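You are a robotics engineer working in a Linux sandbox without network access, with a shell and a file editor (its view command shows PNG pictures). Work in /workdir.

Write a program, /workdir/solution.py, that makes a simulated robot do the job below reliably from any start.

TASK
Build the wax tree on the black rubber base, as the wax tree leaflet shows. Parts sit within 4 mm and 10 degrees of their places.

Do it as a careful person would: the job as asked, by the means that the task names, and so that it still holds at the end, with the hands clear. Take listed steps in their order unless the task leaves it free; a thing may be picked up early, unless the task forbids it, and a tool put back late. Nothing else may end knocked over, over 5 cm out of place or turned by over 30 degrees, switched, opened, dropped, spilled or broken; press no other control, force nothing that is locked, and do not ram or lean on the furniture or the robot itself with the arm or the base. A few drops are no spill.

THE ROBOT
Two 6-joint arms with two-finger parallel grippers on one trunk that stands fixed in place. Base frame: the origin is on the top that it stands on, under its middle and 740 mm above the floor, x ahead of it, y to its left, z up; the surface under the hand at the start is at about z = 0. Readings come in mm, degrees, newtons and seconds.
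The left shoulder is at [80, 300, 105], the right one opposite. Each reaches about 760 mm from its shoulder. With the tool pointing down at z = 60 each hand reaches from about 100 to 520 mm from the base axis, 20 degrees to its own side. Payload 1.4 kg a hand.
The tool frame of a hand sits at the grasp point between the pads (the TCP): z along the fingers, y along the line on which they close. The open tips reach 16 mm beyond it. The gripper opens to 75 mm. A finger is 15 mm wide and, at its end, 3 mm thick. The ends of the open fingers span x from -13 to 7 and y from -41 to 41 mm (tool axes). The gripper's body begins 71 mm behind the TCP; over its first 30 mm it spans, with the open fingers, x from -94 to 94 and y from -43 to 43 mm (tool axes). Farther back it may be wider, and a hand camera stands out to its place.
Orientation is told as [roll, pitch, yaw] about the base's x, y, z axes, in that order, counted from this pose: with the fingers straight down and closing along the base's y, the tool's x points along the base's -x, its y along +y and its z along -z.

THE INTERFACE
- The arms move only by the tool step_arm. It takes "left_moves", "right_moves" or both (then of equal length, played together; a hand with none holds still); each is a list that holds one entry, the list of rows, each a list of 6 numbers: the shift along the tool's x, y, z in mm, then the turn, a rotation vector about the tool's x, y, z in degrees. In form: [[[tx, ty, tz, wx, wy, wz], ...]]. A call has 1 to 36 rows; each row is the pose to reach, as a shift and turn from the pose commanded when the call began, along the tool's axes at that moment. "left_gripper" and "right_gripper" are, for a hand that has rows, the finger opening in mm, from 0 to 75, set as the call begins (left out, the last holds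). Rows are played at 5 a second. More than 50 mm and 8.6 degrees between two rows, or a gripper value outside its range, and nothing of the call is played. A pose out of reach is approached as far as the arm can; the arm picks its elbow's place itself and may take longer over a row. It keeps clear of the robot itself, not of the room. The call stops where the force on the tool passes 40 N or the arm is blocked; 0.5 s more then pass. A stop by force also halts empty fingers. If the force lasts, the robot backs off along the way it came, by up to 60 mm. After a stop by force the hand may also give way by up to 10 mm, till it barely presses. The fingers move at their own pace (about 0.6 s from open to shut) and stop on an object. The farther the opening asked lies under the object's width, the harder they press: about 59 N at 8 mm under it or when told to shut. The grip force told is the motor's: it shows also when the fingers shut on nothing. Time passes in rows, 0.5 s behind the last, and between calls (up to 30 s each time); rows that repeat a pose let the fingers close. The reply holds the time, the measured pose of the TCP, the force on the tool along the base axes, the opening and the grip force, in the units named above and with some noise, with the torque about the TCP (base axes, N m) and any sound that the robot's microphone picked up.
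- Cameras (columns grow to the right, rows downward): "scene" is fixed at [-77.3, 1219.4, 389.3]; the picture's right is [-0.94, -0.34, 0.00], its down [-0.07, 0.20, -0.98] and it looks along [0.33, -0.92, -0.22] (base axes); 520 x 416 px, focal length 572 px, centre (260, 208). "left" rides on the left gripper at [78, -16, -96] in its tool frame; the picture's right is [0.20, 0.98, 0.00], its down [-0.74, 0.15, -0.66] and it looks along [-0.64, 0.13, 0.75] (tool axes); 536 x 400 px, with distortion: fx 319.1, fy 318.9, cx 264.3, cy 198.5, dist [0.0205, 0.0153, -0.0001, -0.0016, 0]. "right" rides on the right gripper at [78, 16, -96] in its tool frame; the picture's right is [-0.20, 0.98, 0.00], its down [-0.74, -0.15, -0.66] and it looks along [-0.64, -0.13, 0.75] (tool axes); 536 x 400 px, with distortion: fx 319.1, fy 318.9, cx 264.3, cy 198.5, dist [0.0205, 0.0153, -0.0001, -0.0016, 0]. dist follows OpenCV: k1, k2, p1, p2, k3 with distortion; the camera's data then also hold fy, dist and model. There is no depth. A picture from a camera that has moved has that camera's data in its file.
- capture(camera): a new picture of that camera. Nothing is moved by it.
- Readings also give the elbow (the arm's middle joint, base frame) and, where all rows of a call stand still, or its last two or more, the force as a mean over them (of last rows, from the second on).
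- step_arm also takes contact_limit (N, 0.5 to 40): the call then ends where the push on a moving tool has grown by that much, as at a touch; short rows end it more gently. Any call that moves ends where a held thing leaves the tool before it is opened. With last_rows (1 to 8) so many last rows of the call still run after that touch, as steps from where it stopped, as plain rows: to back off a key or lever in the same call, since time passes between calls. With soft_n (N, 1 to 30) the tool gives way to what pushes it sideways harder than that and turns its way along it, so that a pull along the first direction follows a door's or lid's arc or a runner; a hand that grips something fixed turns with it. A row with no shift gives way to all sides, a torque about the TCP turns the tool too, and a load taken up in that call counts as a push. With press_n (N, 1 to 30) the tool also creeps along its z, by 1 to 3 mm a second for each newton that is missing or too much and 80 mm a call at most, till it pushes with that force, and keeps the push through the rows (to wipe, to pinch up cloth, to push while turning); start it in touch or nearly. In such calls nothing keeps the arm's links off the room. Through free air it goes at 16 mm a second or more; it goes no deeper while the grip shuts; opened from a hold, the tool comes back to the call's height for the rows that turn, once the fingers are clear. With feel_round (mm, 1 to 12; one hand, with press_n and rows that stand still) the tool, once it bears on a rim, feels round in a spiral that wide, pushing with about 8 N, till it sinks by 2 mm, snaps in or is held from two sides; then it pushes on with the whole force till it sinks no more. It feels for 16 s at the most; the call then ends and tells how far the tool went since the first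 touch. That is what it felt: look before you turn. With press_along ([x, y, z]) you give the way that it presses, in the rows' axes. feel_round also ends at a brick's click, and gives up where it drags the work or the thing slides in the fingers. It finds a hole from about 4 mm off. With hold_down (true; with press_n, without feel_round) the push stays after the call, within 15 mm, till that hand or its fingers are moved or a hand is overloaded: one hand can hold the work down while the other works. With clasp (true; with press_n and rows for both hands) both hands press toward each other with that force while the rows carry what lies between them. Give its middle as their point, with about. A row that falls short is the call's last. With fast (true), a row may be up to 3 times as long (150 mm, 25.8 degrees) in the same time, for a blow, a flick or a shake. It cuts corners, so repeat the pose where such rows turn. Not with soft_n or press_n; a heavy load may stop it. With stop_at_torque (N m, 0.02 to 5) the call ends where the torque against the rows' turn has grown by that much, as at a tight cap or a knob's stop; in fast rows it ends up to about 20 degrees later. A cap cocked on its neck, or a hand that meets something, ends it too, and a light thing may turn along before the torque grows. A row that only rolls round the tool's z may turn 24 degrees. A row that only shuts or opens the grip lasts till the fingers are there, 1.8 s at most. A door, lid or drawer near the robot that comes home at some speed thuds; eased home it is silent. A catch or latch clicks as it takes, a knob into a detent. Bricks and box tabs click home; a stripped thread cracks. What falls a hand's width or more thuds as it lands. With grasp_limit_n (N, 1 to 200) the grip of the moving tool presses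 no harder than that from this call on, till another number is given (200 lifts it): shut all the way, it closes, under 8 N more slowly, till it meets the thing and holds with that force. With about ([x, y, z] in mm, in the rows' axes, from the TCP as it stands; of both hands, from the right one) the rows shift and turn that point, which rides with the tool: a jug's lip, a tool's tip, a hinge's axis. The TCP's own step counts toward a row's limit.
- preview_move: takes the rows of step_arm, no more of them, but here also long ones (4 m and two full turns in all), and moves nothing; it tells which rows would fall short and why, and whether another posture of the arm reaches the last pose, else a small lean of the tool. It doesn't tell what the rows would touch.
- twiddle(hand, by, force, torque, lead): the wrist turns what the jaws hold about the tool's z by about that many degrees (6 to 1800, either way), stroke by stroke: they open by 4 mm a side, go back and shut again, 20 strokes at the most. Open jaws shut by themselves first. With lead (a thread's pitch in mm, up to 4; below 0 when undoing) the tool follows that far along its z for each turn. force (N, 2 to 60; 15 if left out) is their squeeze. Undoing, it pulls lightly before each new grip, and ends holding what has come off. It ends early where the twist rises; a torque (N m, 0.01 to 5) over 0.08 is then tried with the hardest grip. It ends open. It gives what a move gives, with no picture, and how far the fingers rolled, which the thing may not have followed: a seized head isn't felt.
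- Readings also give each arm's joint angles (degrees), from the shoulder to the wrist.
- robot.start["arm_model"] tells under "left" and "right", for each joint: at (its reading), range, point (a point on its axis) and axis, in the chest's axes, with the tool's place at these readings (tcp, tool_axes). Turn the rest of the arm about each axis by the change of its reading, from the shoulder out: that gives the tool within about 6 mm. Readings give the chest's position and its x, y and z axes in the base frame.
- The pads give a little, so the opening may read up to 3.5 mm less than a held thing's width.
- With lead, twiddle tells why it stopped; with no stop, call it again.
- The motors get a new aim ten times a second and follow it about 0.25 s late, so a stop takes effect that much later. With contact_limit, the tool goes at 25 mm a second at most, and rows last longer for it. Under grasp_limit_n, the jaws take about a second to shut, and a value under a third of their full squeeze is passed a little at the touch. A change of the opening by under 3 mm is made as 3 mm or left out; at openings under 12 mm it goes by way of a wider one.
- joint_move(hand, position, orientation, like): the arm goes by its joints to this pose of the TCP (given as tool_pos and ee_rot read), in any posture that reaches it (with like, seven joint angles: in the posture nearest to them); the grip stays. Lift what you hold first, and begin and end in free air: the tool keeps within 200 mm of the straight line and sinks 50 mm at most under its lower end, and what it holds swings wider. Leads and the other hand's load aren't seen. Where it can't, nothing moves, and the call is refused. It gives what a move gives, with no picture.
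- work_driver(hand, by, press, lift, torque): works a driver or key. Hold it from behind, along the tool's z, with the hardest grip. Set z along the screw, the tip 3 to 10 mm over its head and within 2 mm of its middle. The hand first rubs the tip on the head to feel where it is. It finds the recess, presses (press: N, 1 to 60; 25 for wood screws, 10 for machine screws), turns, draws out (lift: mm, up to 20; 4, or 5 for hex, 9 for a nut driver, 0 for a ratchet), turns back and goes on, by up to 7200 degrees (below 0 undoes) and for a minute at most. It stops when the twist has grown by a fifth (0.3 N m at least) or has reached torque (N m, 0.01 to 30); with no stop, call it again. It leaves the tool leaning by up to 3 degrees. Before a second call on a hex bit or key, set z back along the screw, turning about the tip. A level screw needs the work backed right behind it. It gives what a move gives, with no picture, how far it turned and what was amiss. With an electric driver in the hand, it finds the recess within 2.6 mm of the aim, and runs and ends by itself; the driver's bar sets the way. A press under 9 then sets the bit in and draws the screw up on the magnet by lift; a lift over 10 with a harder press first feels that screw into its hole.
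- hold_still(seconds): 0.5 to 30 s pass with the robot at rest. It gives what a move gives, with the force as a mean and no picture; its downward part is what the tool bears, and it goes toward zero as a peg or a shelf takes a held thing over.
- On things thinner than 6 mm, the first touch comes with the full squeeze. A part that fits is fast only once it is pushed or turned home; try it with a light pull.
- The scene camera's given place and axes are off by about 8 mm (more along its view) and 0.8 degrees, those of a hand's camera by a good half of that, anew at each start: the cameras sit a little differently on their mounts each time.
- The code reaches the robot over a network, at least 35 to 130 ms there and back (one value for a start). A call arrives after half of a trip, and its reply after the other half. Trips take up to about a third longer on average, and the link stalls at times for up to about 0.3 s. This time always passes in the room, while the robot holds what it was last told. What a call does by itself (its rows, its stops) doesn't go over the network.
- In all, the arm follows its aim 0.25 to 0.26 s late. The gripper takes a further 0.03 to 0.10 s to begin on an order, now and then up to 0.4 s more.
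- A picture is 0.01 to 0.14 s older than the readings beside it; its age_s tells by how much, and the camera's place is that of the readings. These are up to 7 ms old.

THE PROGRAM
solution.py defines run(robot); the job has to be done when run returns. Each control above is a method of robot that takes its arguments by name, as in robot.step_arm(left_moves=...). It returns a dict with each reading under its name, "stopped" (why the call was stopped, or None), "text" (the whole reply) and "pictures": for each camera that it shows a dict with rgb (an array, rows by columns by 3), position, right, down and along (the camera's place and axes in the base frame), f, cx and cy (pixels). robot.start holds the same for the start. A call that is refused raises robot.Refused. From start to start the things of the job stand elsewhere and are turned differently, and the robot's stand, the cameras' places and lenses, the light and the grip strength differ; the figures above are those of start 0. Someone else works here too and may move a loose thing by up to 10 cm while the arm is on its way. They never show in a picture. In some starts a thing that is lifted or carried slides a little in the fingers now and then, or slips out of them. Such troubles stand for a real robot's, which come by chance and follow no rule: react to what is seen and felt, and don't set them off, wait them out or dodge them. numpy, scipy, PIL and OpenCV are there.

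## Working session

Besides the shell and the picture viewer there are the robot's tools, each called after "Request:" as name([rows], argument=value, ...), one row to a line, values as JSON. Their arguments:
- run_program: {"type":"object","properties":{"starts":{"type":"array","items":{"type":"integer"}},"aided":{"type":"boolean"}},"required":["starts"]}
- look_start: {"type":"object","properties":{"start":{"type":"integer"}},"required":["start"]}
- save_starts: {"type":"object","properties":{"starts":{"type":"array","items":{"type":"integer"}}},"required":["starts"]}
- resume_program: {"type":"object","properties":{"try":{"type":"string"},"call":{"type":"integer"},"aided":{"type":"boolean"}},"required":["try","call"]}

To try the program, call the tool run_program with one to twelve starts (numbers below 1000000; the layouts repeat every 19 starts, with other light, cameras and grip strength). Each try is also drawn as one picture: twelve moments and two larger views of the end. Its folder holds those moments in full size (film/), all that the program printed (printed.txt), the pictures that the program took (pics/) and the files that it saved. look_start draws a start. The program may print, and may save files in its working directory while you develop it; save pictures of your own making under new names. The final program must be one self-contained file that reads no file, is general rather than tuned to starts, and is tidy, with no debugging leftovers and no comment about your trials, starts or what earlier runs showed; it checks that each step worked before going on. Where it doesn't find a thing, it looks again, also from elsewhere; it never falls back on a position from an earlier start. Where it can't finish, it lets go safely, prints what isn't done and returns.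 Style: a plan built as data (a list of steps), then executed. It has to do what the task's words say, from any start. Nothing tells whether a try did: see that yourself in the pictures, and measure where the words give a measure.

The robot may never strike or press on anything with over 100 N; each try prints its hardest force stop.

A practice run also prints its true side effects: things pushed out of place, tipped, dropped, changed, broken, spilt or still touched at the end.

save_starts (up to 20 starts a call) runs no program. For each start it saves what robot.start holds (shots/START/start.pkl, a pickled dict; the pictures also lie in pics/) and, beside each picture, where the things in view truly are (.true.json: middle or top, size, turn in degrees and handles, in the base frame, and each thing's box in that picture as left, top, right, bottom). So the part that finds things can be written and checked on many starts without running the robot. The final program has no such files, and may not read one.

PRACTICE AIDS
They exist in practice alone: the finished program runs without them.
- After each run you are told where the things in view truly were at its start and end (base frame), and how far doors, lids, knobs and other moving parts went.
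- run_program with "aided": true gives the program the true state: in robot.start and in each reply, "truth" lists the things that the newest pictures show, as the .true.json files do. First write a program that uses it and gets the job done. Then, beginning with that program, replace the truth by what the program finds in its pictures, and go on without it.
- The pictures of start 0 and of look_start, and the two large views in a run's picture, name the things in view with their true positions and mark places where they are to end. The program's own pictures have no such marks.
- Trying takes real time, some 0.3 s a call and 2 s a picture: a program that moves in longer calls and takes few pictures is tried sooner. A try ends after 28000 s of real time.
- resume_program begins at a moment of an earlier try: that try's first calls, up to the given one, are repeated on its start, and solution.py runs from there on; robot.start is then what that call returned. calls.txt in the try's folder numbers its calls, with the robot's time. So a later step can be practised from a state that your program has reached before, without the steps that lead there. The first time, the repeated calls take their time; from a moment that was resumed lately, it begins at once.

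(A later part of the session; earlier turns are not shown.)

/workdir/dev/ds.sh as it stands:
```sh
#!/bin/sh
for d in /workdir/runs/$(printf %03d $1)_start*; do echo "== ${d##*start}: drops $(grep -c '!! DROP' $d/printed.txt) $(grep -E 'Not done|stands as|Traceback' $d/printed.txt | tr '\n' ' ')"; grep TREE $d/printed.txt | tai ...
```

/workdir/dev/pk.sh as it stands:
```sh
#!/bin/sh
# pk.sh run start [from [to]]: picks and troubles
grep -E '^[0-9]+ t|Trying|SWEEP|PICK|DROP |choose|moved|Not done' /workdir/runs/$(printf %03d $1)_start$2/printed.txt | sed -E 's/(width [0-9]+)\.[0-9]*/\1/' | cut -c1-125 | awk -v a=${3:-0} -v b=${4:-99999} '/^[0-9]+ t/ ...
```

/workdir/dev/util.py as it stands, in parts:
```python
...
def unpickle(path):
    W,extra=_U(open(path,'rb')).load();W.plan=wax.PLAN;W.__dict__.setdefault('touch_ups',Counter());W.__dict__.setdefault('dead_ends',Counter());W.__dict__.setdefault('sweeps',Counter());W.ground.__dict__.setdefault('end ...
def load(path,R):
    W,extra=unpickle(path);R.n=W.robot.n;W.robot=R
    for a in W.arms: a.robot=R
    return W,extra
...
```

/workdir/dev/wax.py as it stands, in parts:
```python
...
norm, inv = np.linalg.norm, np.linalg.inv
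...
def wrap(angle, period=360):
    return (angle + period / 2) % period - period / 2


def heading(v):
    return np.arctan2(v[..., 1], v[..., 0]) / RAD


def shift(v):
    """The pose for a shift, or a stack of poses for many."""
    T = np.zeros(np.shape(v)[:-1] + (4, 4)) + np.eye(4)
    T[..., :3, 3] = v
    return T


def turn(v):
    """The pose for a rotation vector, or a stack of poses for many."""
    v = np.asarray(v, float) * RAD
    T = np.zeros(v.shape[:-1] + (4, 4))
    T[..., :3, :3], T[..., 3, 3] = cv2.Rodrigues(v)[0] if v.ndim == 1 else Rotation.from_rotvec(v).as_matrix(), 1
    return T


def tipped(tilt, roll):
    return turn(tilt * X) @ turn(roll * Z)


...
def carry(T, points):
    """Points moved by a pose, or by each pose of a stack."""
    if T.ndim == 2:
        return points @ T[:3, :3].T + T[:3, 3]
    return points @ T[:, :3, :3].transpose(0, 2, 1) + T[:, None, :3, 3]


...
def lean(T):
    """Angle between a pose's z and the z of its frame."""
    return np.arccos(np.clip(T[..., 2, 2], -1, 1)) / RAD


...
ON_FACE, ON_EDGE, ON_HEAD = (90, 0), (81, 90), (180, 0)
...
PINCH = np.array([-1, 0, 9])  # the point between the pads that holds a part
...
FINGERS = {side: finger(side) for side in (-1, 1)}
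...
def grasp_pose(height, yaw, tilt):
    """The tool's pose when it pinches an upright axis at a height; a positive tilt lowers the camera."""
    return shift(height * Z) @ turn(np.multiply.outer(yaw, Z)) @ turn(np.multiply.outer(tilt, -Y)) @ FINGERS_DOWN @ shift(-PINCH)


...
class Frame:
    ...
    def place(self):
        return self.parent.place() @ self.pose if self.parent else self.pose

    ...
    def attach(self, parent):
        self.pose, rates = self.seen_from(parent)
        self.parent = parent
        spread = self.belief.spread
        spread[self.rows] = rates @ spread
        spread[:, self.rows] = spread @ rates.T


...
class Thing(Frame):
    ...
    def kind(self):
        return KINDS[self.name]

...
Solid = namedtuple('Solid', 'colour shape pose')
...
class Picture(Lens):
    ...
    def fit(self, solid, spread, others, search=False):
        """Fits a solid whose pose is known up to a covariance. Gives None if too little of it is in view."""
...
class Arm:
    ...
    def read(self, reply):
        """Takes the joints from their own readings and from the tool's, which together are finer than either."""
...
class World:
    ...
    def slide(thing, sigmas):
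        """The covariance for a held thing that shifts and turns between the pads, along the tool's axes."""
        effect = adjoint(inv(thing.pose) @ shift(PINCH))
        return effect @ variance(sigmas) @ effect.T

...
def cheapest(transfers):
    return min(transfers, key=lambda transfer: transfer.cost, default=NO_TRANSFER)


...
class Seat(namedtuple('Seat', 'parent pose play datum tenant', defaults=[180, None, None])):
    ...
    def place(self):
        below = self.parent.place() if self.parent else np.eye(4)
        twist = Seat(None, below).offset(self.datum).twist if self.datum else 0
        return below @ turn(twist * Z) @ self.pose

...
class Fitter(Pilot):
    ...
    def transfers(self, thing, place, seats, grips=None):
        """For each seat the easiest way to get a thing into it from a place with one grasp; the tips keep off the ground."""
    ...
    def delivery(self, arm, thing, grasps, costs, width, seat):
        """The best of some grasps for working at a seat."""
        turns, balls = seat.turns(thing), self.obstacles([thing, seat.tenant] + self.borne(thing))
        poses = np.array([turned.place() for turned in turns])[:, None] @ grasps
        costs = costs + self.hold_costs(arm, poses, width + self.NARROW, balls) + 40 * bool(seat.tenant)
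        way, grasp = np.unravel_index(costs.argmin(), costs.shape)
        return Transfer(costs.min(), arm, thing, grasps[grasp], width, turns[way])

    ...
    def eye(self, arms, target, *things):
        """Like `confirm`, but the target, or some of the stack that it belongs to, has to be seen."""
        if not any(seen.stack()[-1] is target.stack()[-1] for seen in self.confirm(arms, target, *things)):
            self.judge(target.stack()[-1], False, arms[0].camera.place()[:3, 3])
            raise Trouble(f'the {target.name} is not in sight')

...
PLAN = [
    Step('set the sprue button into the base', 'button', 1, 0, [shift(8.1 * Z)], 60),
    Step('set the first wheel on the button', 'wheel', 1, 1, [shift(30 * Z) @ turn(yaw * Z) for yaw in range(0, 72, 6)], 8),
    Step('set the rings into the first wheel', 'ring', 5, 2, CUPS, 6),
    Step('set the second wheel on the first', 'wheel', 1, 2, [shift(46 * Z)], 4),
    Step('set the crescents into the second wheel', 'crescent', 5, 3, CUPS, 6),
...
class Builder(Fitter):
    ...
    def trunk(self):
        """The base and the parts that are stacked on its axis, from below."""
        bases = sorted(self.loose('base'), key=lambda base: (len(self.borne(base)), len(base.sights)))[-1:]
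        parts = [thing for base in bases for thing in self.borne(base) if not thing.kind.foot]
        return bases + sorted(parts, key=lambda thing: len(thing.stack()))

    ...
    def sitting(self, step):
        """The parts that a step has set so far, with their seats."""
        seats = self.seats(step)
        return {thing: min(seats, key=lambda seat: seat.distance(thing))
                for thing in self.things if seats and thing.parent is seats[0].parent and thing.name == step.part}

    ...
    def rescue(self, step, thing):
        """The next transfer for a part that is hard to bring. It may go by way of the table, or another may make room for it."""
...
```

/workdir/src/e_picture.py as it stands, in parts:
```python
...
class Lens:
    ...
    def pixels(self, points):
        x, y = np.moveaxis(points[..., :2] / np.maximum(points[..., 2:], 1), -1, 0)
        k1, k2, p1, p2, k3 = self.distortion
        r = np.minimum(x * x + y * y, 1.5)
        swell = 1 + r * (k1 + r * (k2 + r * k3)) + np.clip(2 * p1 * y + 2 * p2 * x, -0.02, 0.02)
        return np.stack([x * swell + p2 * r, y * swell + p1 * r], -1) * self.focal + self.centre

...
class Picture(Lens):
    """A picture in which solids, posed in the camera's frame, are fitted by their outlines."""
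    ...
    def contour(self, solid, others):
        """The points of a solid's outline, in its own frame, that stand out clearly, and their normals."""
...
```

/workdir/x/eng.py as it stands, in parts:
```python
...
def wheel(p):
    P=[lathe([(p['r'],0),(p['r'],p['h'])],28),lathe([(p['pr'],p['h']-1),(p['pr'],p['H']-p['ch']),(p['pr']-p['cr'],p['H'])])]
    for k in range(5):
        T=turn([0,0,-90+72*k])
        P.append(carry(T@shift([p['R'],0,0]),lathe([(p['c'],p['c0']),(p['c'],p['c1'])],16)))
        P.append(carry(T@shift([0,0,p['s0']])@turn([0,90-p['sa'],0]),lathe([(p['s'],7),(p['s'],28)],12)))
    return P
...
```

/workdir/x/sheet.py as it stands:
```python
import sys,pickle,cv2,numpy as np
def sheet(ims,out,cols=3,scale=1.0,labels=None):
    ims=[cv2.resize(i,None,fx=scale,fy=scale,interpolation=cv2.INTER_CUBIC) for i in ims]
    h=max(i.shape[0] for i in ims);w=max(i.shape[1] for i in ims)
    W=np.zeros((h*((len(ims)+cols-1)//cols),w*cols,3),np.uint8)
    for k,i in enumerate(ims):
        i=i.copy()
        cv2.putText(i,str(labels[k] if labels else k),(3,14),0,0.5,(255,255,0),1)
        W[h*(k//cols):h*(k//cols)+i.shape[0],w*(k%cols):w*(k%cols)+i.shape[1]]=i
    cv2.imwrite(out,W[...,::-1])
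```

```bash
cd /workdir/dev; sh ds.sh 72; sh pk.sh 72 156
```

```text
== 156: drops 0 The wax tree stands as the leaflet shows it. 
TREE bu -0/0 | wh -1/0 | ri -5/0 -1/0 +3/0 -2/1 -4/8 | wh -3/0 | cr -0/0 +1/3 +1/0 -1/0 +1/0 | wh -3/0 | dr -4/0 +2/6 -1/1 -4/9 +2/6 | st +0/0
PICK 62 left button(314.0,589.6,-0.1 y0 l0.1 e3 m0) width 19 tilt 20 6 0.4
PICK 116 left wheel(309.1,517.5,0.0 y10 l0.0 e6 m0) width 19 tilt 25 4 3.7
PICK 169 left ring(434.9,61.6,5.1 y99 l0.4 e8 m0) width 6 tilt 25 10 0.2
PICK 213 left ring(389.3,54.6,5.0 y99 l0.4 e10 m0) width 6 tilt 25 9 0.1
PICK 267 left ring(344.0,47.0,5.0 y99 l0.1 e10 m0) width 6 tilt 25 8 0.1
PICK 310 left ring(253.2,32.4,4.9 y99 l0.1 e7 m0) width 6 tilt 25 8 0.0
PICK 354 left ring(298.6,39.5,5.0 y99 l0.1 e10 m0) width 6 tilt 25 8 0.0
PICK 404 left wheel(29.8,466.2,0.0 y2 l0.1 e3 m0) width 19 tilt 25 5 0.2
PICK 447 left crescent(427.2,111.4,5.0 y99 l0.3 e11 m0) width 6 tilt 5 16 0.2
PICK 495 left crescent(381.8,104.0,5.0 y99 l0.3 e12 m0) width 6 tilt 5 15 0.1
PICK 536 left crescent(336.5,96.5,5.0 y99 l0.3 e12 m0) width 6 tilt 5 14 0.1
PICK 593 left crescent(245.7,81.6,4.9 y99 l0.2 e9 m0) width 6 tilt 30 11 0.0
PICK 636 left crescent(291.1,89.0,4.9 y99 l0.3 e14 m0) width 6 tilt 30 10 0.0
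PICK 685 left wheel(441.2,572.1,-0.0 y50 l0.1 e7 m0) width 19 tilt 30 9 0.1
PICK 738 left drop(161.9,404.3,4.9 y80 l0.1 e5 m0) width 17 tilt -10 38 0.1
PICK 778 left drop(344.1,377.3,5.0 y82 l0.3 e8 m0) width 6 tilt -10 20 0.1
PICK 820 left drop(298.5,384.1,4.9 y82 l0.4 e9 m0) width 6 tilt 20 14 0.0
PICK 862 left drop(207.4,397.6,4.9 y82 l0.2 e8 m0) width 6 tilt 20 10 0.0
PICK 914 left drop(252.9,390.8,5.0 y82 l0.1 e11 m0) width 6 tilt 30 10 0.0
PICK 954 left star(151.8,180.2,0.4 y53 l0.1 e3 m0) width 7 tilt 20 9 0.0
```

```bash
cd /workdir/dev; ls ../runs/072_start156/ck_* | xargs -n1 basename | sort -t_ -k2 -n | tr '\n' ' '; cat ../src/a_geometry.py ../src/c_kinematics.py ../src/d_belief.py | grep -v '^$' | head -330
```

```text
ck_62.pkl ck_116.pkl ck_169.pkl ck_213.pkl ck_267.pkl ck_310.pkl ck_354.pkl ck_404.pkl ck_447.pkl ck_495.pkl ck_536.pkl ck_593.pkl ck_636.pkl ck_685.pkl ck_738.pkl ck_778.pkl ck_820.pkl ck_862.pkl ck_914.pkl ck_954.pkl ck_1000.pkl """Builds the wax tree on the rubber base.
The arms are soft and their readings are off by degrees, so all is done by eye: the outlines of the parts are fitted in
the hand cameras' pictures, one Kalman filter holds the parts' poses and the arms' errors, and a hand is nudged until the
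part that it holds is seen to be in place. Lengths are in mm, angles in degrees.
"""
import itertools
from collections import Counter, namedtuple
from contextlib import suppress
import cv2
import numpy as np
from scipy.linalg import block_diag
from scipy.sparse.csgraph import dijkstra
from scipy.spatial import ConvexHull
from scipy.spatial.distance import cdist
from scipy.spatial.transform import Rotation
class Trouble(Exception):
    """A step did not work out."""
class Astray(Trouble):
    """A hand did not quite get to its goal."""
# ---------------------------------------------------------------- geometry
X, Y, Z = np.eye(3)
RAD = np.pi / 180
norm, inv = np.linalg.norm, np.linalg.inv
def unit(v):
    return v / np.maximum(norm(v, axis=-1, keepdims=True), 1e-9)
def wrap(angle, period=360):
    return (angle + period / 2) % period - period / 2
def heading(v):
    return np.arctan2(v[..., 1], v[..., 0]) / RAD
def shift(v):
    """The pose for a shift, or a stack of poses for many."""
    T = np.zeros(np.shape(v)[:-1] + (4, 4)) + np.eye(4)
    T[..., :3, 3] = v
    return T
def turn(v):
    """The pose for a rotation vector, or a stack of poses for many."""
    v = np.asarray(v, float) * RAD
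    T = np.zeros(v.shape[:-1] + (4, 4))
    T[..., :3, :3], T[..., 3, 3] = cv2.Rodrigues(v)[0] if v.ndim == 1 else Rotation.from_rotvec(v).as_matrix(), 1
    return T
def tipped(tilt, roll):
    return turn(tilt * X) @ turn(roll * Z)
def motion(six):
    """The pose for a shift and a rotation vector."""
    T = turn(six[3:])
    T[:3, 3] = six[:3]
    return T
def six_of(T):
    return np.concatenate([T[..., :3, 3], Rotation.from_matrix(T[..., :3, :3]).as_rotvec() / RAD], axis=-1)
def carry(T, points):
    """Points moved by a pose, or by each pose of a stack."""
    if T.ndim == 2:
        return points @ T[:3, :3].T + T[:3, 3]
    return points @ T[:, :3, :3].transpose(0, 2, 1) + T[:, None, :3, 3]
def adjoint(T):
    """Takes a small motion told in the frame T into the frame that T is told in."""
    R, (x, y, z) = T[:3, :3], T[:3, 3]
    A = np.zeros((6, 6))
    A[:3, :3] = A[3:, 3:] = R
    A[:3, 3:] = np.array([[0, -z, y], [z, 0, -x], [-y, x, 0]]) @ R * RAD
    return A
def lean(T):
    """Angle between a pose's z and the z of its frame."""
    return np.arccos(np.clip(T[..., 2, 2], -1, 1)) / RAD
def slanted(T):
    return bool(lean(T) > 5)
def fallen(T):
    return bool(lean(T) > 30)
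def variance(sigmas):
    return np.diag(np.square(sigmas, dtype=float))
def shift_variance(way):
    return np.pad(np.outer(way, way), (0, 3))
def level_variance(T, sigmas):
    """The covariance in the axes of T for deviations that are told along the table's axes."""
    back = block_diag(T[:3, :3].T, T[:3, :3].T)
    return back @ variance(sigmas) @ back.T
def grid(*axes):
    return np.array(list(itertools.product(*axes)), float)
# ---------------------------------------------------------------- the arms' build
# Joints, from the foot out: swing, shoulder, elbow, wrist pitch, wrist side, roll.
FEET = {'left': (60, 300, 0), 'right': (60, -300, 0)}
LOWEST, HIGHEST = np.array([-145, -85, 25, -88, -88, -118]), np.array([145, 115, 173, 88, 88, 118])
STIFFNESS = np.array([80, 80, 80, 10, 10, 10]) * RAD  # N m for a degree
SWING, SHOULDER = np.eye(6)[:2]
FINGERS_DOWN = np.diag([-1.0, 1, -1, 1])
PINCH = np.array([-1, 0, 9])  # the point between the pads that holds a part
def finger(side):
    """A finger with its pad at y = 0, from sections of (front z, back x, back z, inner and outer y at front and back)."""
    sections = [(14.79, -5.99, 14.79, -0.36, 2.92, -0.36, 3.07), (-11.83, -30.14, -11.83, 0.91, 7.63, 0.91, 7.36),
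                (-52.33, -82.61, -69.66, 2.84, 24.46, 3.67, 32.03), (-55, -80, -60, 2.97, 25.4, 3.2, 12)]
    corners = [[(6.4, a, z), (6.4, b, z), (x, c, back), (x, d, back)] for z, x, back, a, b, c, d in sections]
    return Shape([np.array(a + b) * [1, side, 1] for a, b in zip(corners, corners[1:])])
FINGERS = {side: finger(side) for side in (-1, 1)}
PALM = Shape([slab([(9, -58), (-94, -69), (-94, -100), (9, -100)], 56)])
HAND = Shape([PALM.points, grid((60, 104), (-30, 30), (-84, -122)), grid((-120, 0), (-40, 40), (-100, -200))])
SELF_BALLS = np.array([(x, side * y, z, r) for side in (-1, 1)  # the robot keeps these off the axes of its own links
                       for x, y, z, r in [(84, 14, -115, 53), (-14, 45, -77, 62), (-4, 44, -6, 46)]])
def forward(joints):
    """The tool's pose in the frame of the foot, and the places of shoulder, elbow and the two wrist joints."""
    swing, shoulder, elbow, pitch, side, roll = np.moveaxis(np.radians(joints), -1, 0)[..., None]
    out, across = np.cos(swing) * X + np.sin(swing) * Y, np.cos(swing) * Y - np.sin(swing) * X
    def way(angle):
        return np.sin(angle) * out + np.cos(angle) * Z
    wrist, level = way(shoulder + elbow + pitch), way(shoulder + elbow + pitch + np.pi / 2)
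    links = [105.05 * Z + 20 * out, 264 * way(shoulder), 252.24 * way(shoulder + elbow - 13.76 * RAD), 74 * wrist]
    knots = np.cumsum(np.stack(links, -2), -2)
    z, sideways = np.cos(side) * wrist + np.sin(side) * across, np.cos(side) * across - np.sin(side) * wrist
    x, y = np.cos(roll) * level + np.sin(roll) * sideways, np.cos(roll) * sideways - np.sin(roll) * level
    T = np.zeros(x.shape[:-1] + (4, 4))
    T[..., :3, :] = np.stack([x, y, z, knots[..., 3, :] + 44 * x + 166.3 * z], -1)
    T[..., 3, 3] = 1
    return T, knots
def inverse(T):
    """The joints for tool poses in the frame of the foot; for a pose too far away the elbow is outside its range."""
    x, z = T[..., :3, 0], T[..., :3, 2]
    centre = T[..., :3, 3] - 44 * x - 166.3 * z - 105.05 * Z
    out = unit(centre * [1, 1, 0])
    across = np.cross(Z, out)
    slope = np.arctan2((z * out).sum(-1), z[..., 2]) % (2 * np.pi)
    level = np.cos(slope)[..., None] * out - np.sin(slope)[..., None] * Z
    roll = np.arctan2((x * np.cross(z, level)).sum(-1), (x * level).sum(-1))
    far, high = (centre * out).sum(-1) - 74 * np.sin(slope) - 20, centre[..., 2] - 74 * np.cos(slope)
    cosine = (far ** 2 + high ** 2 - 264 ** 2 - 252.24 ** 2) / (2 * 264 * 252.24)
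    bend = np.arccos(np.clip(cosine, -1, 1))
    shoulder = np.arctan2(far, high) - np.arctan2(252.24 * np.sin(bend), 264 + 252.24 * cosine)
    elbow = bend + 13.76 * RAD
    side = np.arcsin(np.clip((z * across).sum(-1), -1, 1))
    return np.stack([heading(out) * RAD, shoulder, elbow, slope - shoulder - elbow, side, roll], -1) / RAD
def leeway(joints):
    """About how many degrees are left till a joint's range ends or the hand meets its own arm."""
    T, knots = forward(joints)
    balls = np.einsum('...ij,kj->...ki', T[..., :3, :3], SELF_BALLS[:, :3]) + T[..., None, :3, 3] - knots[..., :1, :]
    left = np.minimum(joints - LOWEST, HIGHEST - joints).min(-1)
    for link, girth in (knots[..., 1:2, :] - knots[..., :1, :], 0), (-knots[..., :1, :], 11):
        along = np.clip((balls * link).sum(-1) / (link * link).sum(-1), 0, 1)[..., None]
        left = np.minimum(left, (norm(balls - along * link, axis=-1) - SELF_BALLS[:, 3] - girth).min(-1) / 3)
    return left
def jacobian(joints):
    """The tool's motion in its own axes for a degree of each joint."""
    T = forward(joints + 0.01 * np.eye(7, 6, -1))[0]
    return six_of(inv(T[0]) @ T[1:]).T / 0.01
def weight_torque(joints):
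    T, knots = forward(joints + 0.01 * np.eye(7, 6, -1))
    energy = 9.81e-3 * (knots[..., 2] @ [0.7, 1.2, 0.725, 0.625] + 0.75 * T[:, 2] @ [-40, 0, -95, 1])
    return (energy[1:] - energy[0]) / (0.01 * RAD)
def friction(joints):
    """By how many degrees each joint trails its aim, as it turns backward and as it turns forward."""
    load = weight_torque(joints) / STIFFNESS
    return np.array([0.45, 0.48, 0.5, 0.78, 0.66, 0.78]) + 0.15 * np.abs(load) + np.outer([-0.025, 0.025], load)
def raised(joints, height):
    """The joints that have the pads higher up; the hand tips as far as it must to get there."""
    pinch = forward(joints)[0] @ shift(PINCH)
    across = carry(turn(joints[0] * Z), Y) @ pinch[:3, :3]
    tips = np.arange(-30, 31, 2)
    options = inverse(shift(height * Z) @ pinch @ turn(np.outer(tips, across)) @ shift(-PINCH))
    return options[np.argmax(np.minimum(leeway(options), 3) - np.abs(tips) / 100)]
def grasp_pose(height, yaw, tilt):
    """The tool's pose when it pinches an upright axis at a height; a positive tilt lowers the camera."""
    return shift(height * Z) @ turn(np.multiply.outer(yaw, Z)) @ turn(np.multiply.outer(tilt, -Y)) @ FINGERS_DOWN @ shift(-PINCH)
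# ---------------------------------------------------------------- what is believed
class Belief:
    """An extended Kalman filter; each frame owns some rows of its covariance."""
    def __init__(self):
        self.frames = []
        self.spread = np.zeros((0, 0))
    def add(self, frame, spread):
        frame.rows = len(self.spread) + np.arange(len(spread))
        self.frames.append(frame)
        self.spread = block_diag(self.spread, spread)
    def remove(self, frame):
        self.frames.remove(frame)
        self.spread = np.delete(np.delete(self.spread, frame.rows, 0), frame.rows, 1)
        for other in self.frames:
            if other.rows[0] > frame.rows[0]:
                other.rows = other.rows - len(frame.rows)
    def measure(self, sensitivity, surprise, noise):
        shared = sensitivity @ self.spread
        gain = np.linalg.solve(shared @ sensitivity.T + noise, shared).T
        self.spread -= gain @ shared
        self.spread = (self.spread + self.spread.T) / 2
        step = gain @ surprise
        for frame in self.frames:
            frame.correct(step[frame.rows])
class Frame:
    """An uncertain pose that rides on another frame, or on the table if it has no parent."""
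    def __init__(self, belief, parent, pose, spread):
        self.belief, self.parent, self.pose = belief, parent, pose
        self.effect = np.eye(6)
        belief.add(self, spread)
    def correct(self, step):
        self.pose = self.pose @ motion(step)
    def place(self):
        return self.parent.place() @ self.pose if self.parent else self.pose
    def sensitivity(self):
        """How this frame moves, in its own axes, with each unknown of the filter."""
        if self.parent:
            rates = adjoint(inv(self.pose)) @ self.parent.sensitivity()
        else:
            rates = np.zeros((6, len(self.belief.spread)))
        rates[:, self.rows] += self.effect
        return rates
    def seen_from(self, other):
        """This frame's pose in another one, and that pose's sensitivity."""
        if other is None:
            return self.place(), self.sensitivity()
        pose = inv(other.place()) @ self.place()
        return pose, self.sensitivity() - adjoint(inv(pose)) @ other.sensitivity()
    def loosen(self, spread):
        self.belief.spread[np.ix_(self.rows, self.rows)] += spread
    def attach(self, parent):
        self.pose, rates = self.seen_from(parent)
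        self.parent = parent
        spread = self.belief.spread
        spread[self.rows] = rates @ spread
        spread[:, self.rows] = spread @ rates.T
class Tool(Frame):
    """The tool's true pose. A joint is off by a fixed angle, by its give and its play under load, and by chance."""
    CHANCE = np.array([0.12, 0.07, 0.07, 0.09, 0.09, 0.1])
    def __init__(self, belief, foot):
        sigmas = np.r_[2, 1, 1, 2.5, 2.5, 4, [0.02] * 3, [0.05] * 3, [0.1] * 6, self.CHANCE]
        super().__init__(belief, foot, np.eye(4), variance(sigmas))
        self.errors = np.outer([0, -0.05, -0.08, 0], np.ones(6))
        self.joints, self.causes = np.zeros(6), np.ones((4, 6))
    def offset(self):
        return (self.errors * self.causes).sum(0)
    def correct(self, step):
        self.errors += step.reshape(4, 6)
        self.pose = forward(self.joints + self.offset())[0]
    def doubt(self):
        self.loosen(variance(np.r_[[0.03] * 6, [0] * 12, self.CHANCE]))
    def follow(self, joints, aim):
        """Takes the joints' readings after a move."""
        load = weight_torque(joints) / STIFFNESS + aim - joints
        self.joints, self.causes[1], self.causes[2] = joints, load, np.tanh(load / 0.3)
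        self.errors[3] = 0
        chance, spread = self.rows[18:], self.belief.spread
        spread[chance] = 0
        spread[:, chance] = 0
        self.loosen(variance(np.r_[[0.015] * 6, [0] * 12, self.CHANCE]))
        self.pose = forward(joints + self.offset())[0]
        self.effect = np.tile(jacobian(joints + self.offset()), 4) * self.causes.ravel()
class Thing(Frame):
    """A part of the kit. It lies loose, rides on a tool, or sits on another thing."""
    APART = np.cos(13 * RAD)
    def __init__(self, belief, name, pose, spread):
        super().__init__(belief, None, pose, spread)
        self.name = name
        self.sights, self.misses = [], []  # directions, well apart, in which it was seen, and has been missed since
        self.tries = []  # the tool's poses on it in which a hand has set out to take it
    @property
    def kind(self):
        return KINDS[self.name]
    @property
    def checked(self):
        return len(self.sights) > 1
    @property
    def proven(self):
        return self.parent is not None or self.checked
    def note(self, directions, eye):
        way = unit(self.middle() - eye)
        if all(way @ before < self.APART for before in directions):
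            directions.append(way)
    def stack(self):
        """This thing and those that it sits on."""
        return [self] + (self.parent.stack() if isinstance(self.parent, Thing) else [])
    def come_to_rest(self):
        """Notes that a part of the trunk, left alone, stands straight on the axis of what bears it."""
        straight, which = shift(self.pose[2, 3] * Z) @ turn(heading(self.pose[:3, 0]) * Z), [0, 1, 3, 4]
        self.belief.measure(np.eye(len(self.belief.spread))[self.rows[which]], six_of(inv(self.pose) @ straight)[which],
                            variance([0.5, 0.5, 0.7, 0.7]))
    def middle(self):
        return carry(self.place(), self.kind.shape.middle)
    def balls(self):
        return np.c_[carry(self.place(), self.kind.balls[:, :3]), self.kind.balls[:, 3]]
```

```bash
cd /workdir/dev; cat > loop156.py <<'E'
from util import *
W,_=unpickle('/workdir/runs/072_start156/ck_404.pkl')
step=PLAN[2];wheel=W.trunk()[2]
base=W.trunk()[0].place()[:3,3]
print('base',base,[round(heading(t.place()[:3,3]-base)) for t in W.sitting(step)])
a=[heading(t.place()[:3,3]-base) for t in W.sitting(step)]
wheel.pose=wheel.pose@turn(wrap(6-a[0],72)*Z)
ring=min(W.sitting(step),key=lambda t:abs(wrap(heading(t.place()[:3,3]-base)-294)))
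print(heading(ring.place()[:3,3]-base))
ring.attach(None)
sh=ring.kind.shape
for yaw in range(0,360,30):
    pose=turn(yaw*Z)@tipped(*ON_EDGE)
    pose=shift(np.r_[[196,519]-carry(pose,sh.middle)[:2],-carry(pose,sh.points)[:,2].min()])@pose
    ring.pose=pose;ring.tries.clear()
    free=W.free(step)
    d=cheapest(W.transfers(ring,pose,free))
    moves={t:cheapest(W.transfers(t,t.place(),free)).cost for t in W.sitting(step)}
    per=[round(min(x.cost,999)) for x in W.transfers(ring,pose,[s._replace(tenant=t) for t,s in W.sitting(step).items()])]
    r=W.rescue(step,ring)
    print(yaw,'direct %.0f'%d.cost,d.arm and d.arm.side,d.arm and round(180-lean(d.grasp)),'moves',np.array(list(moves.values())).round(),per,'rescue %.0f'%r.cost,r.seat.parent and r.seat.parent.name, r.thing is ring, r.seat.pose[:3,3].round())
E
OMP_NUM_THREADS=1 python loop156.py
```

```text
base [374.65 236.69   0.02] [38, -179, 111, -35, -108]
-67.73516660319044
0 direct inf None None moves [13. 11. 28. 18.] [999, 999, 999, 999] rescue 27 None True [196. 515.   7.]
30 direct inf None None moves [13. 11. 28. 18.] [999, 999, 999, 999] rescue 27 None True [196. 515.   7.]
60 direct 40 left 45 moves [13. 11. 28. 18.] [136, 79, 90, 74] rescue 27 None True [196. 515.   7.]
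90 direct 27 left 42 moves [13. 11. 28. 18.] [82, 66, 69, 65] rescue 27 wheel True [29. 10.  3.]
120 direct 96 left 49 moves [13. 11. 28. 18.] [999, 134, 156, 122] rescue 27 None True [196. 515.   7.]
150 direct inf None None moves [13. 11. 28. 18.] [999, 999, 999, 196] rescue 27 None True [196. 515.   7.]
180 direct 62 left 47 moves [13. 11. 28. 18.] [183, 100, 118, 92] rescue 27 None True [196. 515.   7.]
210 direct 26 left 42 moves [13. 11. 28. 18.] [94, 65, 68, 64] rescue 26 wheel True [29. 10.  3.]
240 direct 24 left 42 moves [13. 11. 28. 18.] [76, 64, 66, 62] rescue 24 wheel True [29. 10.  3.]
270 direct 93 left 43 moves [13. 11. 28. 18.] [177, 133, 138, 131] rescue 27 None True [196. 515.   7.]
300 direct inf None None moves [13. 11. 28. 18.] [999, 999, 999, 999] rescue 27 None True [196. 515.   7.]
330 direct inf None None moves [13. 11. 28. 18.] [999, 999, 999, 999] rescue 27 None True [196. 515.   7.]
```

```bash
cd /workdir/dev; cat ../src/e_picture.py | sed -n 1,200p; cat ../runs/071_start156/pics/498_left.json
```

```text
# ---------------------------------------------------------------- pictures

COLOURS = {  # the hues at which a likeness sets in, is full, wanes and ends; the saturations at which it sets in and is full
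    'red': ((338, 348, 369, 380), (0.15, 0.5)), 'pink': ((285, 315, 345, 356), (0.07, 0.3)),
    'yellow': ((33, 43, 62, 80), (0.15, 0.55)), 'green': ((60, 95, 155, 185), (0.07, 0.33)),
    'blue': ((180, 205, 245, 300), (0.12, 0.4))}

Solid = namedtuple('Solid', 'colour shape pose')
Fit = namedtuple('Fit', 'pose information pull share count merged wooden')
Fit.__doc__ = """Of a count of outline points, a share lies on edges; another share has merged into something else that is green,
and at a third there is wood instead."""


class Lens:
    def __init__(self, data):
        self.focal = np.array([data['f'], data.get('fy', data['f'])])
        self.centre = np.array([data['cx'], data['cy']]) - 0.4
        self.distortion = np.array(data.get('dist', np.zeros(5)), float)
        self.size = np.array(data['rgb'].shape[1::-1])

    def pixels(self, points):
        x, y = np.moveaxis(points[..., :2] / np.maximum(points[..., 2:], 1), -1, 0)
        k1, k2, p1, p2, k3 = self.distortion
        r = np.minimum(x * x + y * y, 1.5)
        swell = 1 + r * (k1 + r * (k2 + r * k3)) + np.clip(2 * p1 * y + 2 * p2 * x, -0.02, 0.02)
        return np.stack([x * swell + p2 * r, y * swell + p1 * r], -1) * self.focal + self.centre

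    def ray(self, pixel):
        ray = Z.copy()
        for _ in range(4):
            ray[:2] += (pixel - self.pixels(ray)) / self.focal
        return ray

    def shows(self, pixels, margin):
        return ((pixels > margin) & (pixels < self.size - 1 - margin)).all(-1)

    def paint(self, solids):
        canvas = np.zeros(self.size[::-1], np.uint8)
        for _, shape, pose in solids:
            points = carry(pose, shape.points)
            corners = (8 * self.pixels(points)).astype(np.int32)
            for piece in shape.pieces:
                if points[piece, 2].min() > 15:
                    cv2.fillConvexPoly(canvas, cv2.convexHull(corners[piece]), 1, shift=3)
        return canvas


def grown(mask, pixels):
    return cv2.dilate(mask, cv2.getStructuringElement(cv2.MORPH_ELLIPSE, (2 * pixels + 1,) * 2))


def sample(image, pixels):
    return cv2.remap(image, pixels.astype(np.float32), None, cv2.INTER_LINEAR, borderMode=cv2.BORDER_REPLICATE)


class Picture(Lens):
    """A picture in which solids, posed in the camera's frame, are fitted by their outlines."""

    FEWEST = 7  # points of an outline

    def __init__(self, data):
        super().__init__(data)
        tints = unit(data['rgb'][::8, ::8].reshape(-1, 3) + 1.0) * 3 ** 0.5
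        greys = tints[np.argsort(np.ptp(tints, axis=1))[:len(tints) * 3 // 4]]
        self.rgb = (data['rgb'] / np.median(greys, axis=0)).astype(np.float32)
        hue, saturation, value = cv2.split(cv2.cvtColor(cv2.GaussianBlur(self.rgb, (0, 0), 0.7), cv2.COLOR_RGB2HSV))
        chroma = saturation * value
        self.grey = chroma < 0.22 * value
        self.wood = np.float32(~self.grey & (np.abs(hue - 27) < 12))
        self.likeness = {'black': -4 * np.log(value + 10)}
        self.masks = {'black': np.float32((value < 0.42 * np.percentile(value[::4, ::4], 70)) & (chroma < 16))}
        for colour, (hues, (pale, full)) in COLOURS.items():
            by_hue = np.interp(range(361), hues, (0, 1, 1, 0), period=360).astype(np.float32)[hue.astype(int)]
            self.likeness[colour] = by_hue * np.clip((chroma / (value + 8) - pale) / (full - pale), 0, 1)
            self.masks[colour] = np.float32(self.likeness[colour] > 0.55)

    def contour(self, solid, others):
        """The points of a solid's outline, in its own frame, that stand out clearly, and their normals."""
        colour, shape, pose = solid
        grazing = 0.4 * (colour == 'blue')  # from low down, the top of a ring looks grey
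        points, normals = shape.outline(inv(pose)[:3, 3], (2 + shape.radius / 50) / self.focal[0], grazing)
        seen = carry(pose, points)
        keep = np.flatnonzero((seen[:, 2] > 25) & self.shows(self.pixels(seen), 5))
        for other in [solid] + others:
            sight, outward = unit(seen[keep]), normals[keep] @ pose[:3, :3].T / self.focal[0]
            rays = unit(np.vstack([sight + pixels * outward for pixels in (0.3, 2.5, -2)]))
            eye = inv(other.pose)
            reach = other.shape.hit(eye[:3, 3], rays @ eye[:3, :3].T).reshape(3, -1)
            hidden = (reach < norm(seen[keep], axis=1)).any(0) & (other is not solid)
            blends = np.isfinite(reach[:2]).any(0) & (other.colour == colour)
            keep = keep[~hidden & ~blends]
        return points[keep], normals[keep]

    def project(self, pose, points, normals):
        """Pixels and normals of outline points, and how far each moves along its normal as the solid moves."""
        seen = carry(pose, points)
        pixels = self.pixels(seen)
        outward = unit(self.pixels(seen + 0.1 * normals @ pose[:3, :3].T) - pixels)
        scaled = outward * self.focal
        slope = np.c_[scaled, -(scaled * seen[:, :2]).sum(1) / seen[:, 2]] / seen[:, 2:] @ pose[:3, :3]
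        return pixels, outward, np.c_[slope, np.cross(points, slope) * RAD]

    def edges(self, colour, pixels, outward, reach):
        """How far along each normal the colour ends, and whether it does so within reach."""
        def profile(image, start, steps):
            return sample(image, pixels[:, None] + outward[:, None] * (start[:, None] + steps)[..., None])

        steps = np.arange(-reach - 2, reach + 2.1, 0.5)
        middles, start = steps[2:-2], np.zeros(len(pixels))
        if colour == 'black':
            inside = -np.sqrt(profile(self.rgb, start, steps).mean(2)) / 5
        else:
            inside = profile(self.likeness[colour], start, steps)
        drop = inside[:, :-4] - inside[:, 4:]
        offset, found = middles[(drop * (2 * reach + 1 - np.abs(middles))).argmax(1)], drop.max(1) > 0.18
        steps = np.arange(-2.5, 2.6, 0.5)
        for _ in range(2):
            colours = profile(self.rgb, offset, steps)
            colours *= (colours / (colours.mean((1, 2), keepdims=True) + 1)) ** 0.4 / 1.4  # blur favours the bright side
            if colour == 'yellow':  # in shade it differs from wood and red wax by little but its hue
                hue = unit(np.cross(colours[:, 0].mean(0), np.ones(3)))
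                colours += 2 * colours @ np.outer(hue, hue)
            if colour != 'black':
                colours -= 0.8 * colours.mean(2, keepdims=True)
            contrast = colours[:, 0] - colours[:, -1]
            fall = np.maximum(((colours[:, :-2] - colours[:, 2:]) * unit(contrast)[:, None]).sum(2), 0) ** 3 + 1e-6
            offset = offset + fall @ steps[1:-1] / fall.sum(1)
        return offset + (0.15 if colour == 'black' else 0.07), found & (norm(contrast, axis=1) > 12)

    def search(self, solid, points, normals, spread):
        """The pose, among those that the covariance allows, at which the outline best encloses the colour."""
        pixels, outward, rates = self.project(solid.pose, points, normals)
        drift = np.stack([self.pixels(carry(solid.pose @ motion(step), points)) - pixels for step in np.eye(6)])
        few = slice(None, None, 1 + len(points) // 90)
        root = np.linalg.cholesky(spread)
        doubt = norm(rates @ root, axis=1).mean()
        draws = np.random.default_rng(0).normal(size=(1500, 6))
        draws[0] = 0
        best = np.zeros(6)
        for scale, count in (1.3, 1500), (0.5, 600), (0.2, 300), (0.1, 200):
            blur = np.clip(doubt * scale / 6, 0.8, 5)
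            mask = cv2.GaussianBlur(self.likeness[solid.colour], (0, 0), blur)
            tried = best + scale * draws[:count]
            moved = pixels[few] + np.tensordot(tried @ root.T, drift[:, few], 1)
            step = (1 + blur) * outward[few]
            score = np.clip(sample(mask, moved - step) - sample(mask, moved + step), -0.5, 1).mean(1)
            best = tried[np.argmax(score - 0.004 * (tried ** 2).sum(1))]
        return solid.pose @ motion(root @ best)

    def fit(self, solid, spread, others, search=False):
        """Fits a solid whose pose is known up to a covariance. Gives None if too little of it is in view."""
        spread = spread + 1e-6 * np.eye(6)
        prior, pose = inv(spread), solid.pose
        points, normals = self.contour(solid, others)
        if search and len(points) >= self.FEWEST:
            pose = self.search(solid, points, normals, spread)
        traced = solid.pose
        for reach in (5, 4, 3, 2, 2) if search else (4, 3, 2):
            if np.abs(six_of(inv(traced) @ pose)).max() > 2:
                traced = pose
                points, normals = self.contour(solid._replace(pose=pose), others)
            if len(points) < self.FEWEST:
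                return None
            pixels, outward, rates = self.project(pose, points, normals)
            offset, found = self.edges(solid.colour, pixels, outward, reach)
            weight = found / (1 + (offset / (0.12 * reach ** 2)) ** 2) / 0.5 ** 2
            rates, gone = np.c_[rates, np.ones(len(rates))], six_of(inv(solid.pose) @ pose)
            table = (rates.T * weight) @ np.c_[rates, offset + rates[:, :6] @ gone]
            table = table[:6] - np.outer(table[:6, 6], table[6]) / (table[6, 6] + 0.15 ** -2)  # edges share a bias
            information, pull = table[:, :6], table[:, 7]
            step = np.linalg.solve(information + prior, pull)
            pose = solid.pose @ motion(step)
        hits = found & (np.abs(offset - rates[:, :6] @ (step - gone)) < 1)
        shaded = (sample(self.rgb, (pixels - 2 * outward)[None])[0].max(1) < 40) & (solid.colour != 'black')
        sides = np.stack([pixels - outward, pixels + 3 * outward])
        green = (sample(self.masks['green'], sides) > 0.5).all(0) & (solid.colour == 'green')
        wood = sample(self.wood, (pixels - outward)[None])[0] > 0.5
        share = hits.mean() / (1 - min(np.mean(shaded & ~hits), 0.2))
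        return Fit(pose, information, pull, share, len(points), np.mean(green & ~hits), np.mean(wood & ~hits))

    def match(self, solid, evidence, box):
        """Slides a solid's silhouette over a box of the picture. Gives the best score, up to 1, and that shift."""
        silhouette = self.paint([solid])
        x, y, width, height = cv2.boundingRect(silhouette)
        left, top, box_width, box_height, area = box
        if not 0.35 * area < cv2.countNonZero(silhouette) < 2.5 * area:
            return 0, np.zeros(2)
        inside = np.pad(silhouette[y:y + height, x:x + width], 4)
        rim = grown(inside, 4) - grown(inside, 1)
        kernel = (inside / inside.sum() - rim / rim.sum()).astype(np.float32)
        size = np.maximum([box_width, box_height], [width, height]) + np.abs([box_width - width, box_height - height]) + 16
        corner = np.array([left + box_width // 2, top + box_height // 2]) - size // 2
        window = cv2.warpAffine(evidence, np.c_[np.eye(2), -corner], tuple(size.tolist()))
        _, score, _, at = cv2.minMaxLoc(cv2.matchTemplate(window, kernel, cv2.TM_CCORR))
        return score, corner + at + 4 - (x, y)
{"position": [214.0, 526.4, 205.7], "right": [-0.3947, -0.908, 0.1401], "down": [-0.918, 0.3962, -0.0183], "along": [-0.0388, -0.1358, -0.99], "f": 319.1, "cx": 264.3, "cy": 198.5, "fy": 318.9, "dist": [0.0205, 0.0153, -0.0001, -0.0016, 0], "model": "radial", "age_s": 0.042}
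```

```bash
cd /workdir/dev; cat > fit156.py <<'E'
from util import *
import json
exec(open('loop156.py').read().split('for yaw')[0])
arm=W.arms[0]
def pic(n):
    d=json.load(open(f'/workdir/runs/071_start156/pics/{n}_left.json'));d['rgb']=cv2.imread(f'/workdir/runs/071_start156/pics/{n}_left.png')[...,::-1]
    T=np.eye(4);T[:3]=np.c_[d['right'],d['down'],d['along'],d['position']]
    return Picture(d),T
ims=[]
for n,hd in (466,180),(496,0),(498,0),(501,0),(505,0):
    p,T=pic(n)
    tool=T@inv(arm.camera.pose)
    back=inv(arm.camera.pose)
    fingers=[Solid('black',s,back@shift(side*3*Y)) for side,s in FINGERS.items()]
    res=[]
    for tilt in range(-130,131,10):
        g=grasp_pose(28,0,tilt);ring.pose=inv(g)
        sp=W.slide(ring,[3,1.5,3,5,6,5])
        f=p.fit(Solid('blue',sh,back@ring.pose),sp,fingers,True)
        if f: res.append((f.share,f.count,tilt,f))
    res.sort(key=lambda r:-r[0])
    print(n,'tool',tool[:3,3].round(),'lean',round(180-lean(tool)),'z heading',round(heading(tool[:3,2])),'x heading',round(heading(tool[:3,0])))
    for s,c,t,f in res[:4]:
        g=inv(arm.camera.pose@f.pose)
        ring.parent=arm.tool;ring.pose=inv(g)
        cost=W.delivery(arm,ring,g[None],0,5,W.free(step)[0]).cost
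        ring.parent=None
        print('   %.2f %d start %d'%(s,c,t),'pinch',carry(g,PINCH).round(1),'tilt %.0f'%(180-lean(g)),'yaxis',g[:3,1],'cost %.0f'%cost)
    im=cv2.resize(p.rgb.clip(0,255).astype(np.uint8),None,fx=3,fy=3,interpolation=cv2.INTER_CUBIC)
    im=(255*(im/255)**.6).astype(np.uint8)
    f=res[0][3];P,N=p.contour(Solid('blue',sh,f.pose),fingers)
    for u in((p.pixels(carry(f.pose,P))+.5)*3).astype(int): im[u[1],u[0]]=(255,255,0)
    ims.append(im[200:750,600:1000])
cv2.imwrite('/workdir/v/a.png',np.hstack(ims)[...,::-1])
for tilt in range(0,100,5):
    g=grasp_pose(28,0,tilt);print(tilt,round(min(999,W.delivery(arm,ring,g[None],0,5,W.free(step)[0]).cost)),end='; ')
E
OMP_NUM_THREADS=1 python fit156.py
```

```text
base [374.65 236.69   0.02] [38, -179, 111, -35, -108]
-67.73516660319044
466 tool [210. 505.  22.] lean 1 z heading 163 x heading 147
   1.00 33 start -80 pinch [-0.8 -0.4 27.7] tilt 90 yaxis [-0.    1.    0.01] cost inf
   1.00 26 start -110 pinch [ 2.8 -0.8 29.6] tilt 94 yaxis [0.   1.   0.01] cost inf
   1.00 32 start -90 pinch [ 0.1 -0.5 28.2] tilt 91 yaxis [0.   1.   0.01] cost inf
   1.00 31 start -70 pinch [-1.6 -0.3 27.2] tilt 89 yaxis [-0.    1.    0.01] cost inf
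496 tool [215. 513.  34.] lean 43 z heading -32 x heading -33
   1.00 58 start 50 pinch [-4.5 -0.  30.1] tilt 44 yaxis [ 0.04  1.   -0.07] cost 86
   1.00 56 start 70 pinch [-9.6 -0.4 30.7] tilt 50 yaxis [ 0.02  1.   -0.06] cost inf
   0.99 70 start 40 pinch [-2.2 -0.  29.4] tilt 43 yaxis [ 0.05  1.   -0.07] cost 19
   0.98 52 start 60 pinch [-4.1 -0.  29.5] tilt 45 yaxis [ 0.05  1.   -0.07] cost 96
498 tool [215. 512.  89.] lean 43 z heading -32 x heading -32
   1.00 83 start 30 pinch [ 0.   0.2 29. ] tilt 41 yaxis [ 0.05  1.   -0.08] cost 7
   1.00 54 start 40 pinch [-1.9  0.1 29.6] tilt 42 yaxis [ 0.04  1.   -0.07] cost 11
   1.00 57 start 50 pinch [-3.   0.1 29.8] tilt 43 yaxis [ 0.04  1.   -0.07] cost 33
   1.00 66 start 60 pinch [-3.3  0.1 29.4] tilt 44 yaxis [ 0.05  1.   -0.08] cost 64
501 tool [215. 512.  89.] lean 43 z heading -32 x heading -32
   1.00 79 start 30 pinch [-0.2  0.2 29. ] tilt 41 yaxis [ 0.05  1.   -0.08] cost 7
   1.00 54 start 40 pinch [-1.5  0.2 29.3] tilt 43 yaxis [ 0.04  1.   -0.08] cost 13
   1.00 56 start 50 pinch [-2.7  0.1 29.6] tilt 43 yaxis [ 0.05  1.   -0.07] cost 31
   1.00 64 start 60 pinch [-2.8  0.1 29.1] tilt 45 yaxis [ 0.05  1.   -0.07] cost 61
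505 tool [215. 514.  81.] lean 43 z heading -32 x heading -32
   1.00 86 start 30 pinch [-0.2  0.1 28.9] tilt 41 yaxis [ 0.05  1.   -0.07] cost 7
   1.00 54 start 40 pinch [-1.5  0.1 29.2] tilt 42 yaxis [ 0.05  1.   -0.07] cost 11
   1.00 70 start 50 pinch [-1.8  0.1 29.5] tilt 42 yaxis [ 0.05  1.   -0.07] cost 9
   1.00 53 start 70 pinch [-6.6 -0.1 30.7] tilt 47 yaxis [ 0.03  1.   -0.07] cost inf
0 9; 5 5; 10 5; 15 5; 20 5; 25 5; 30 4; 35 4; 40 6; 45 20; 50 104; 55 999; 60 999; 65 999; 70 999; 75 999; 80 999; 85 999; 90 999; 95 999; 
```

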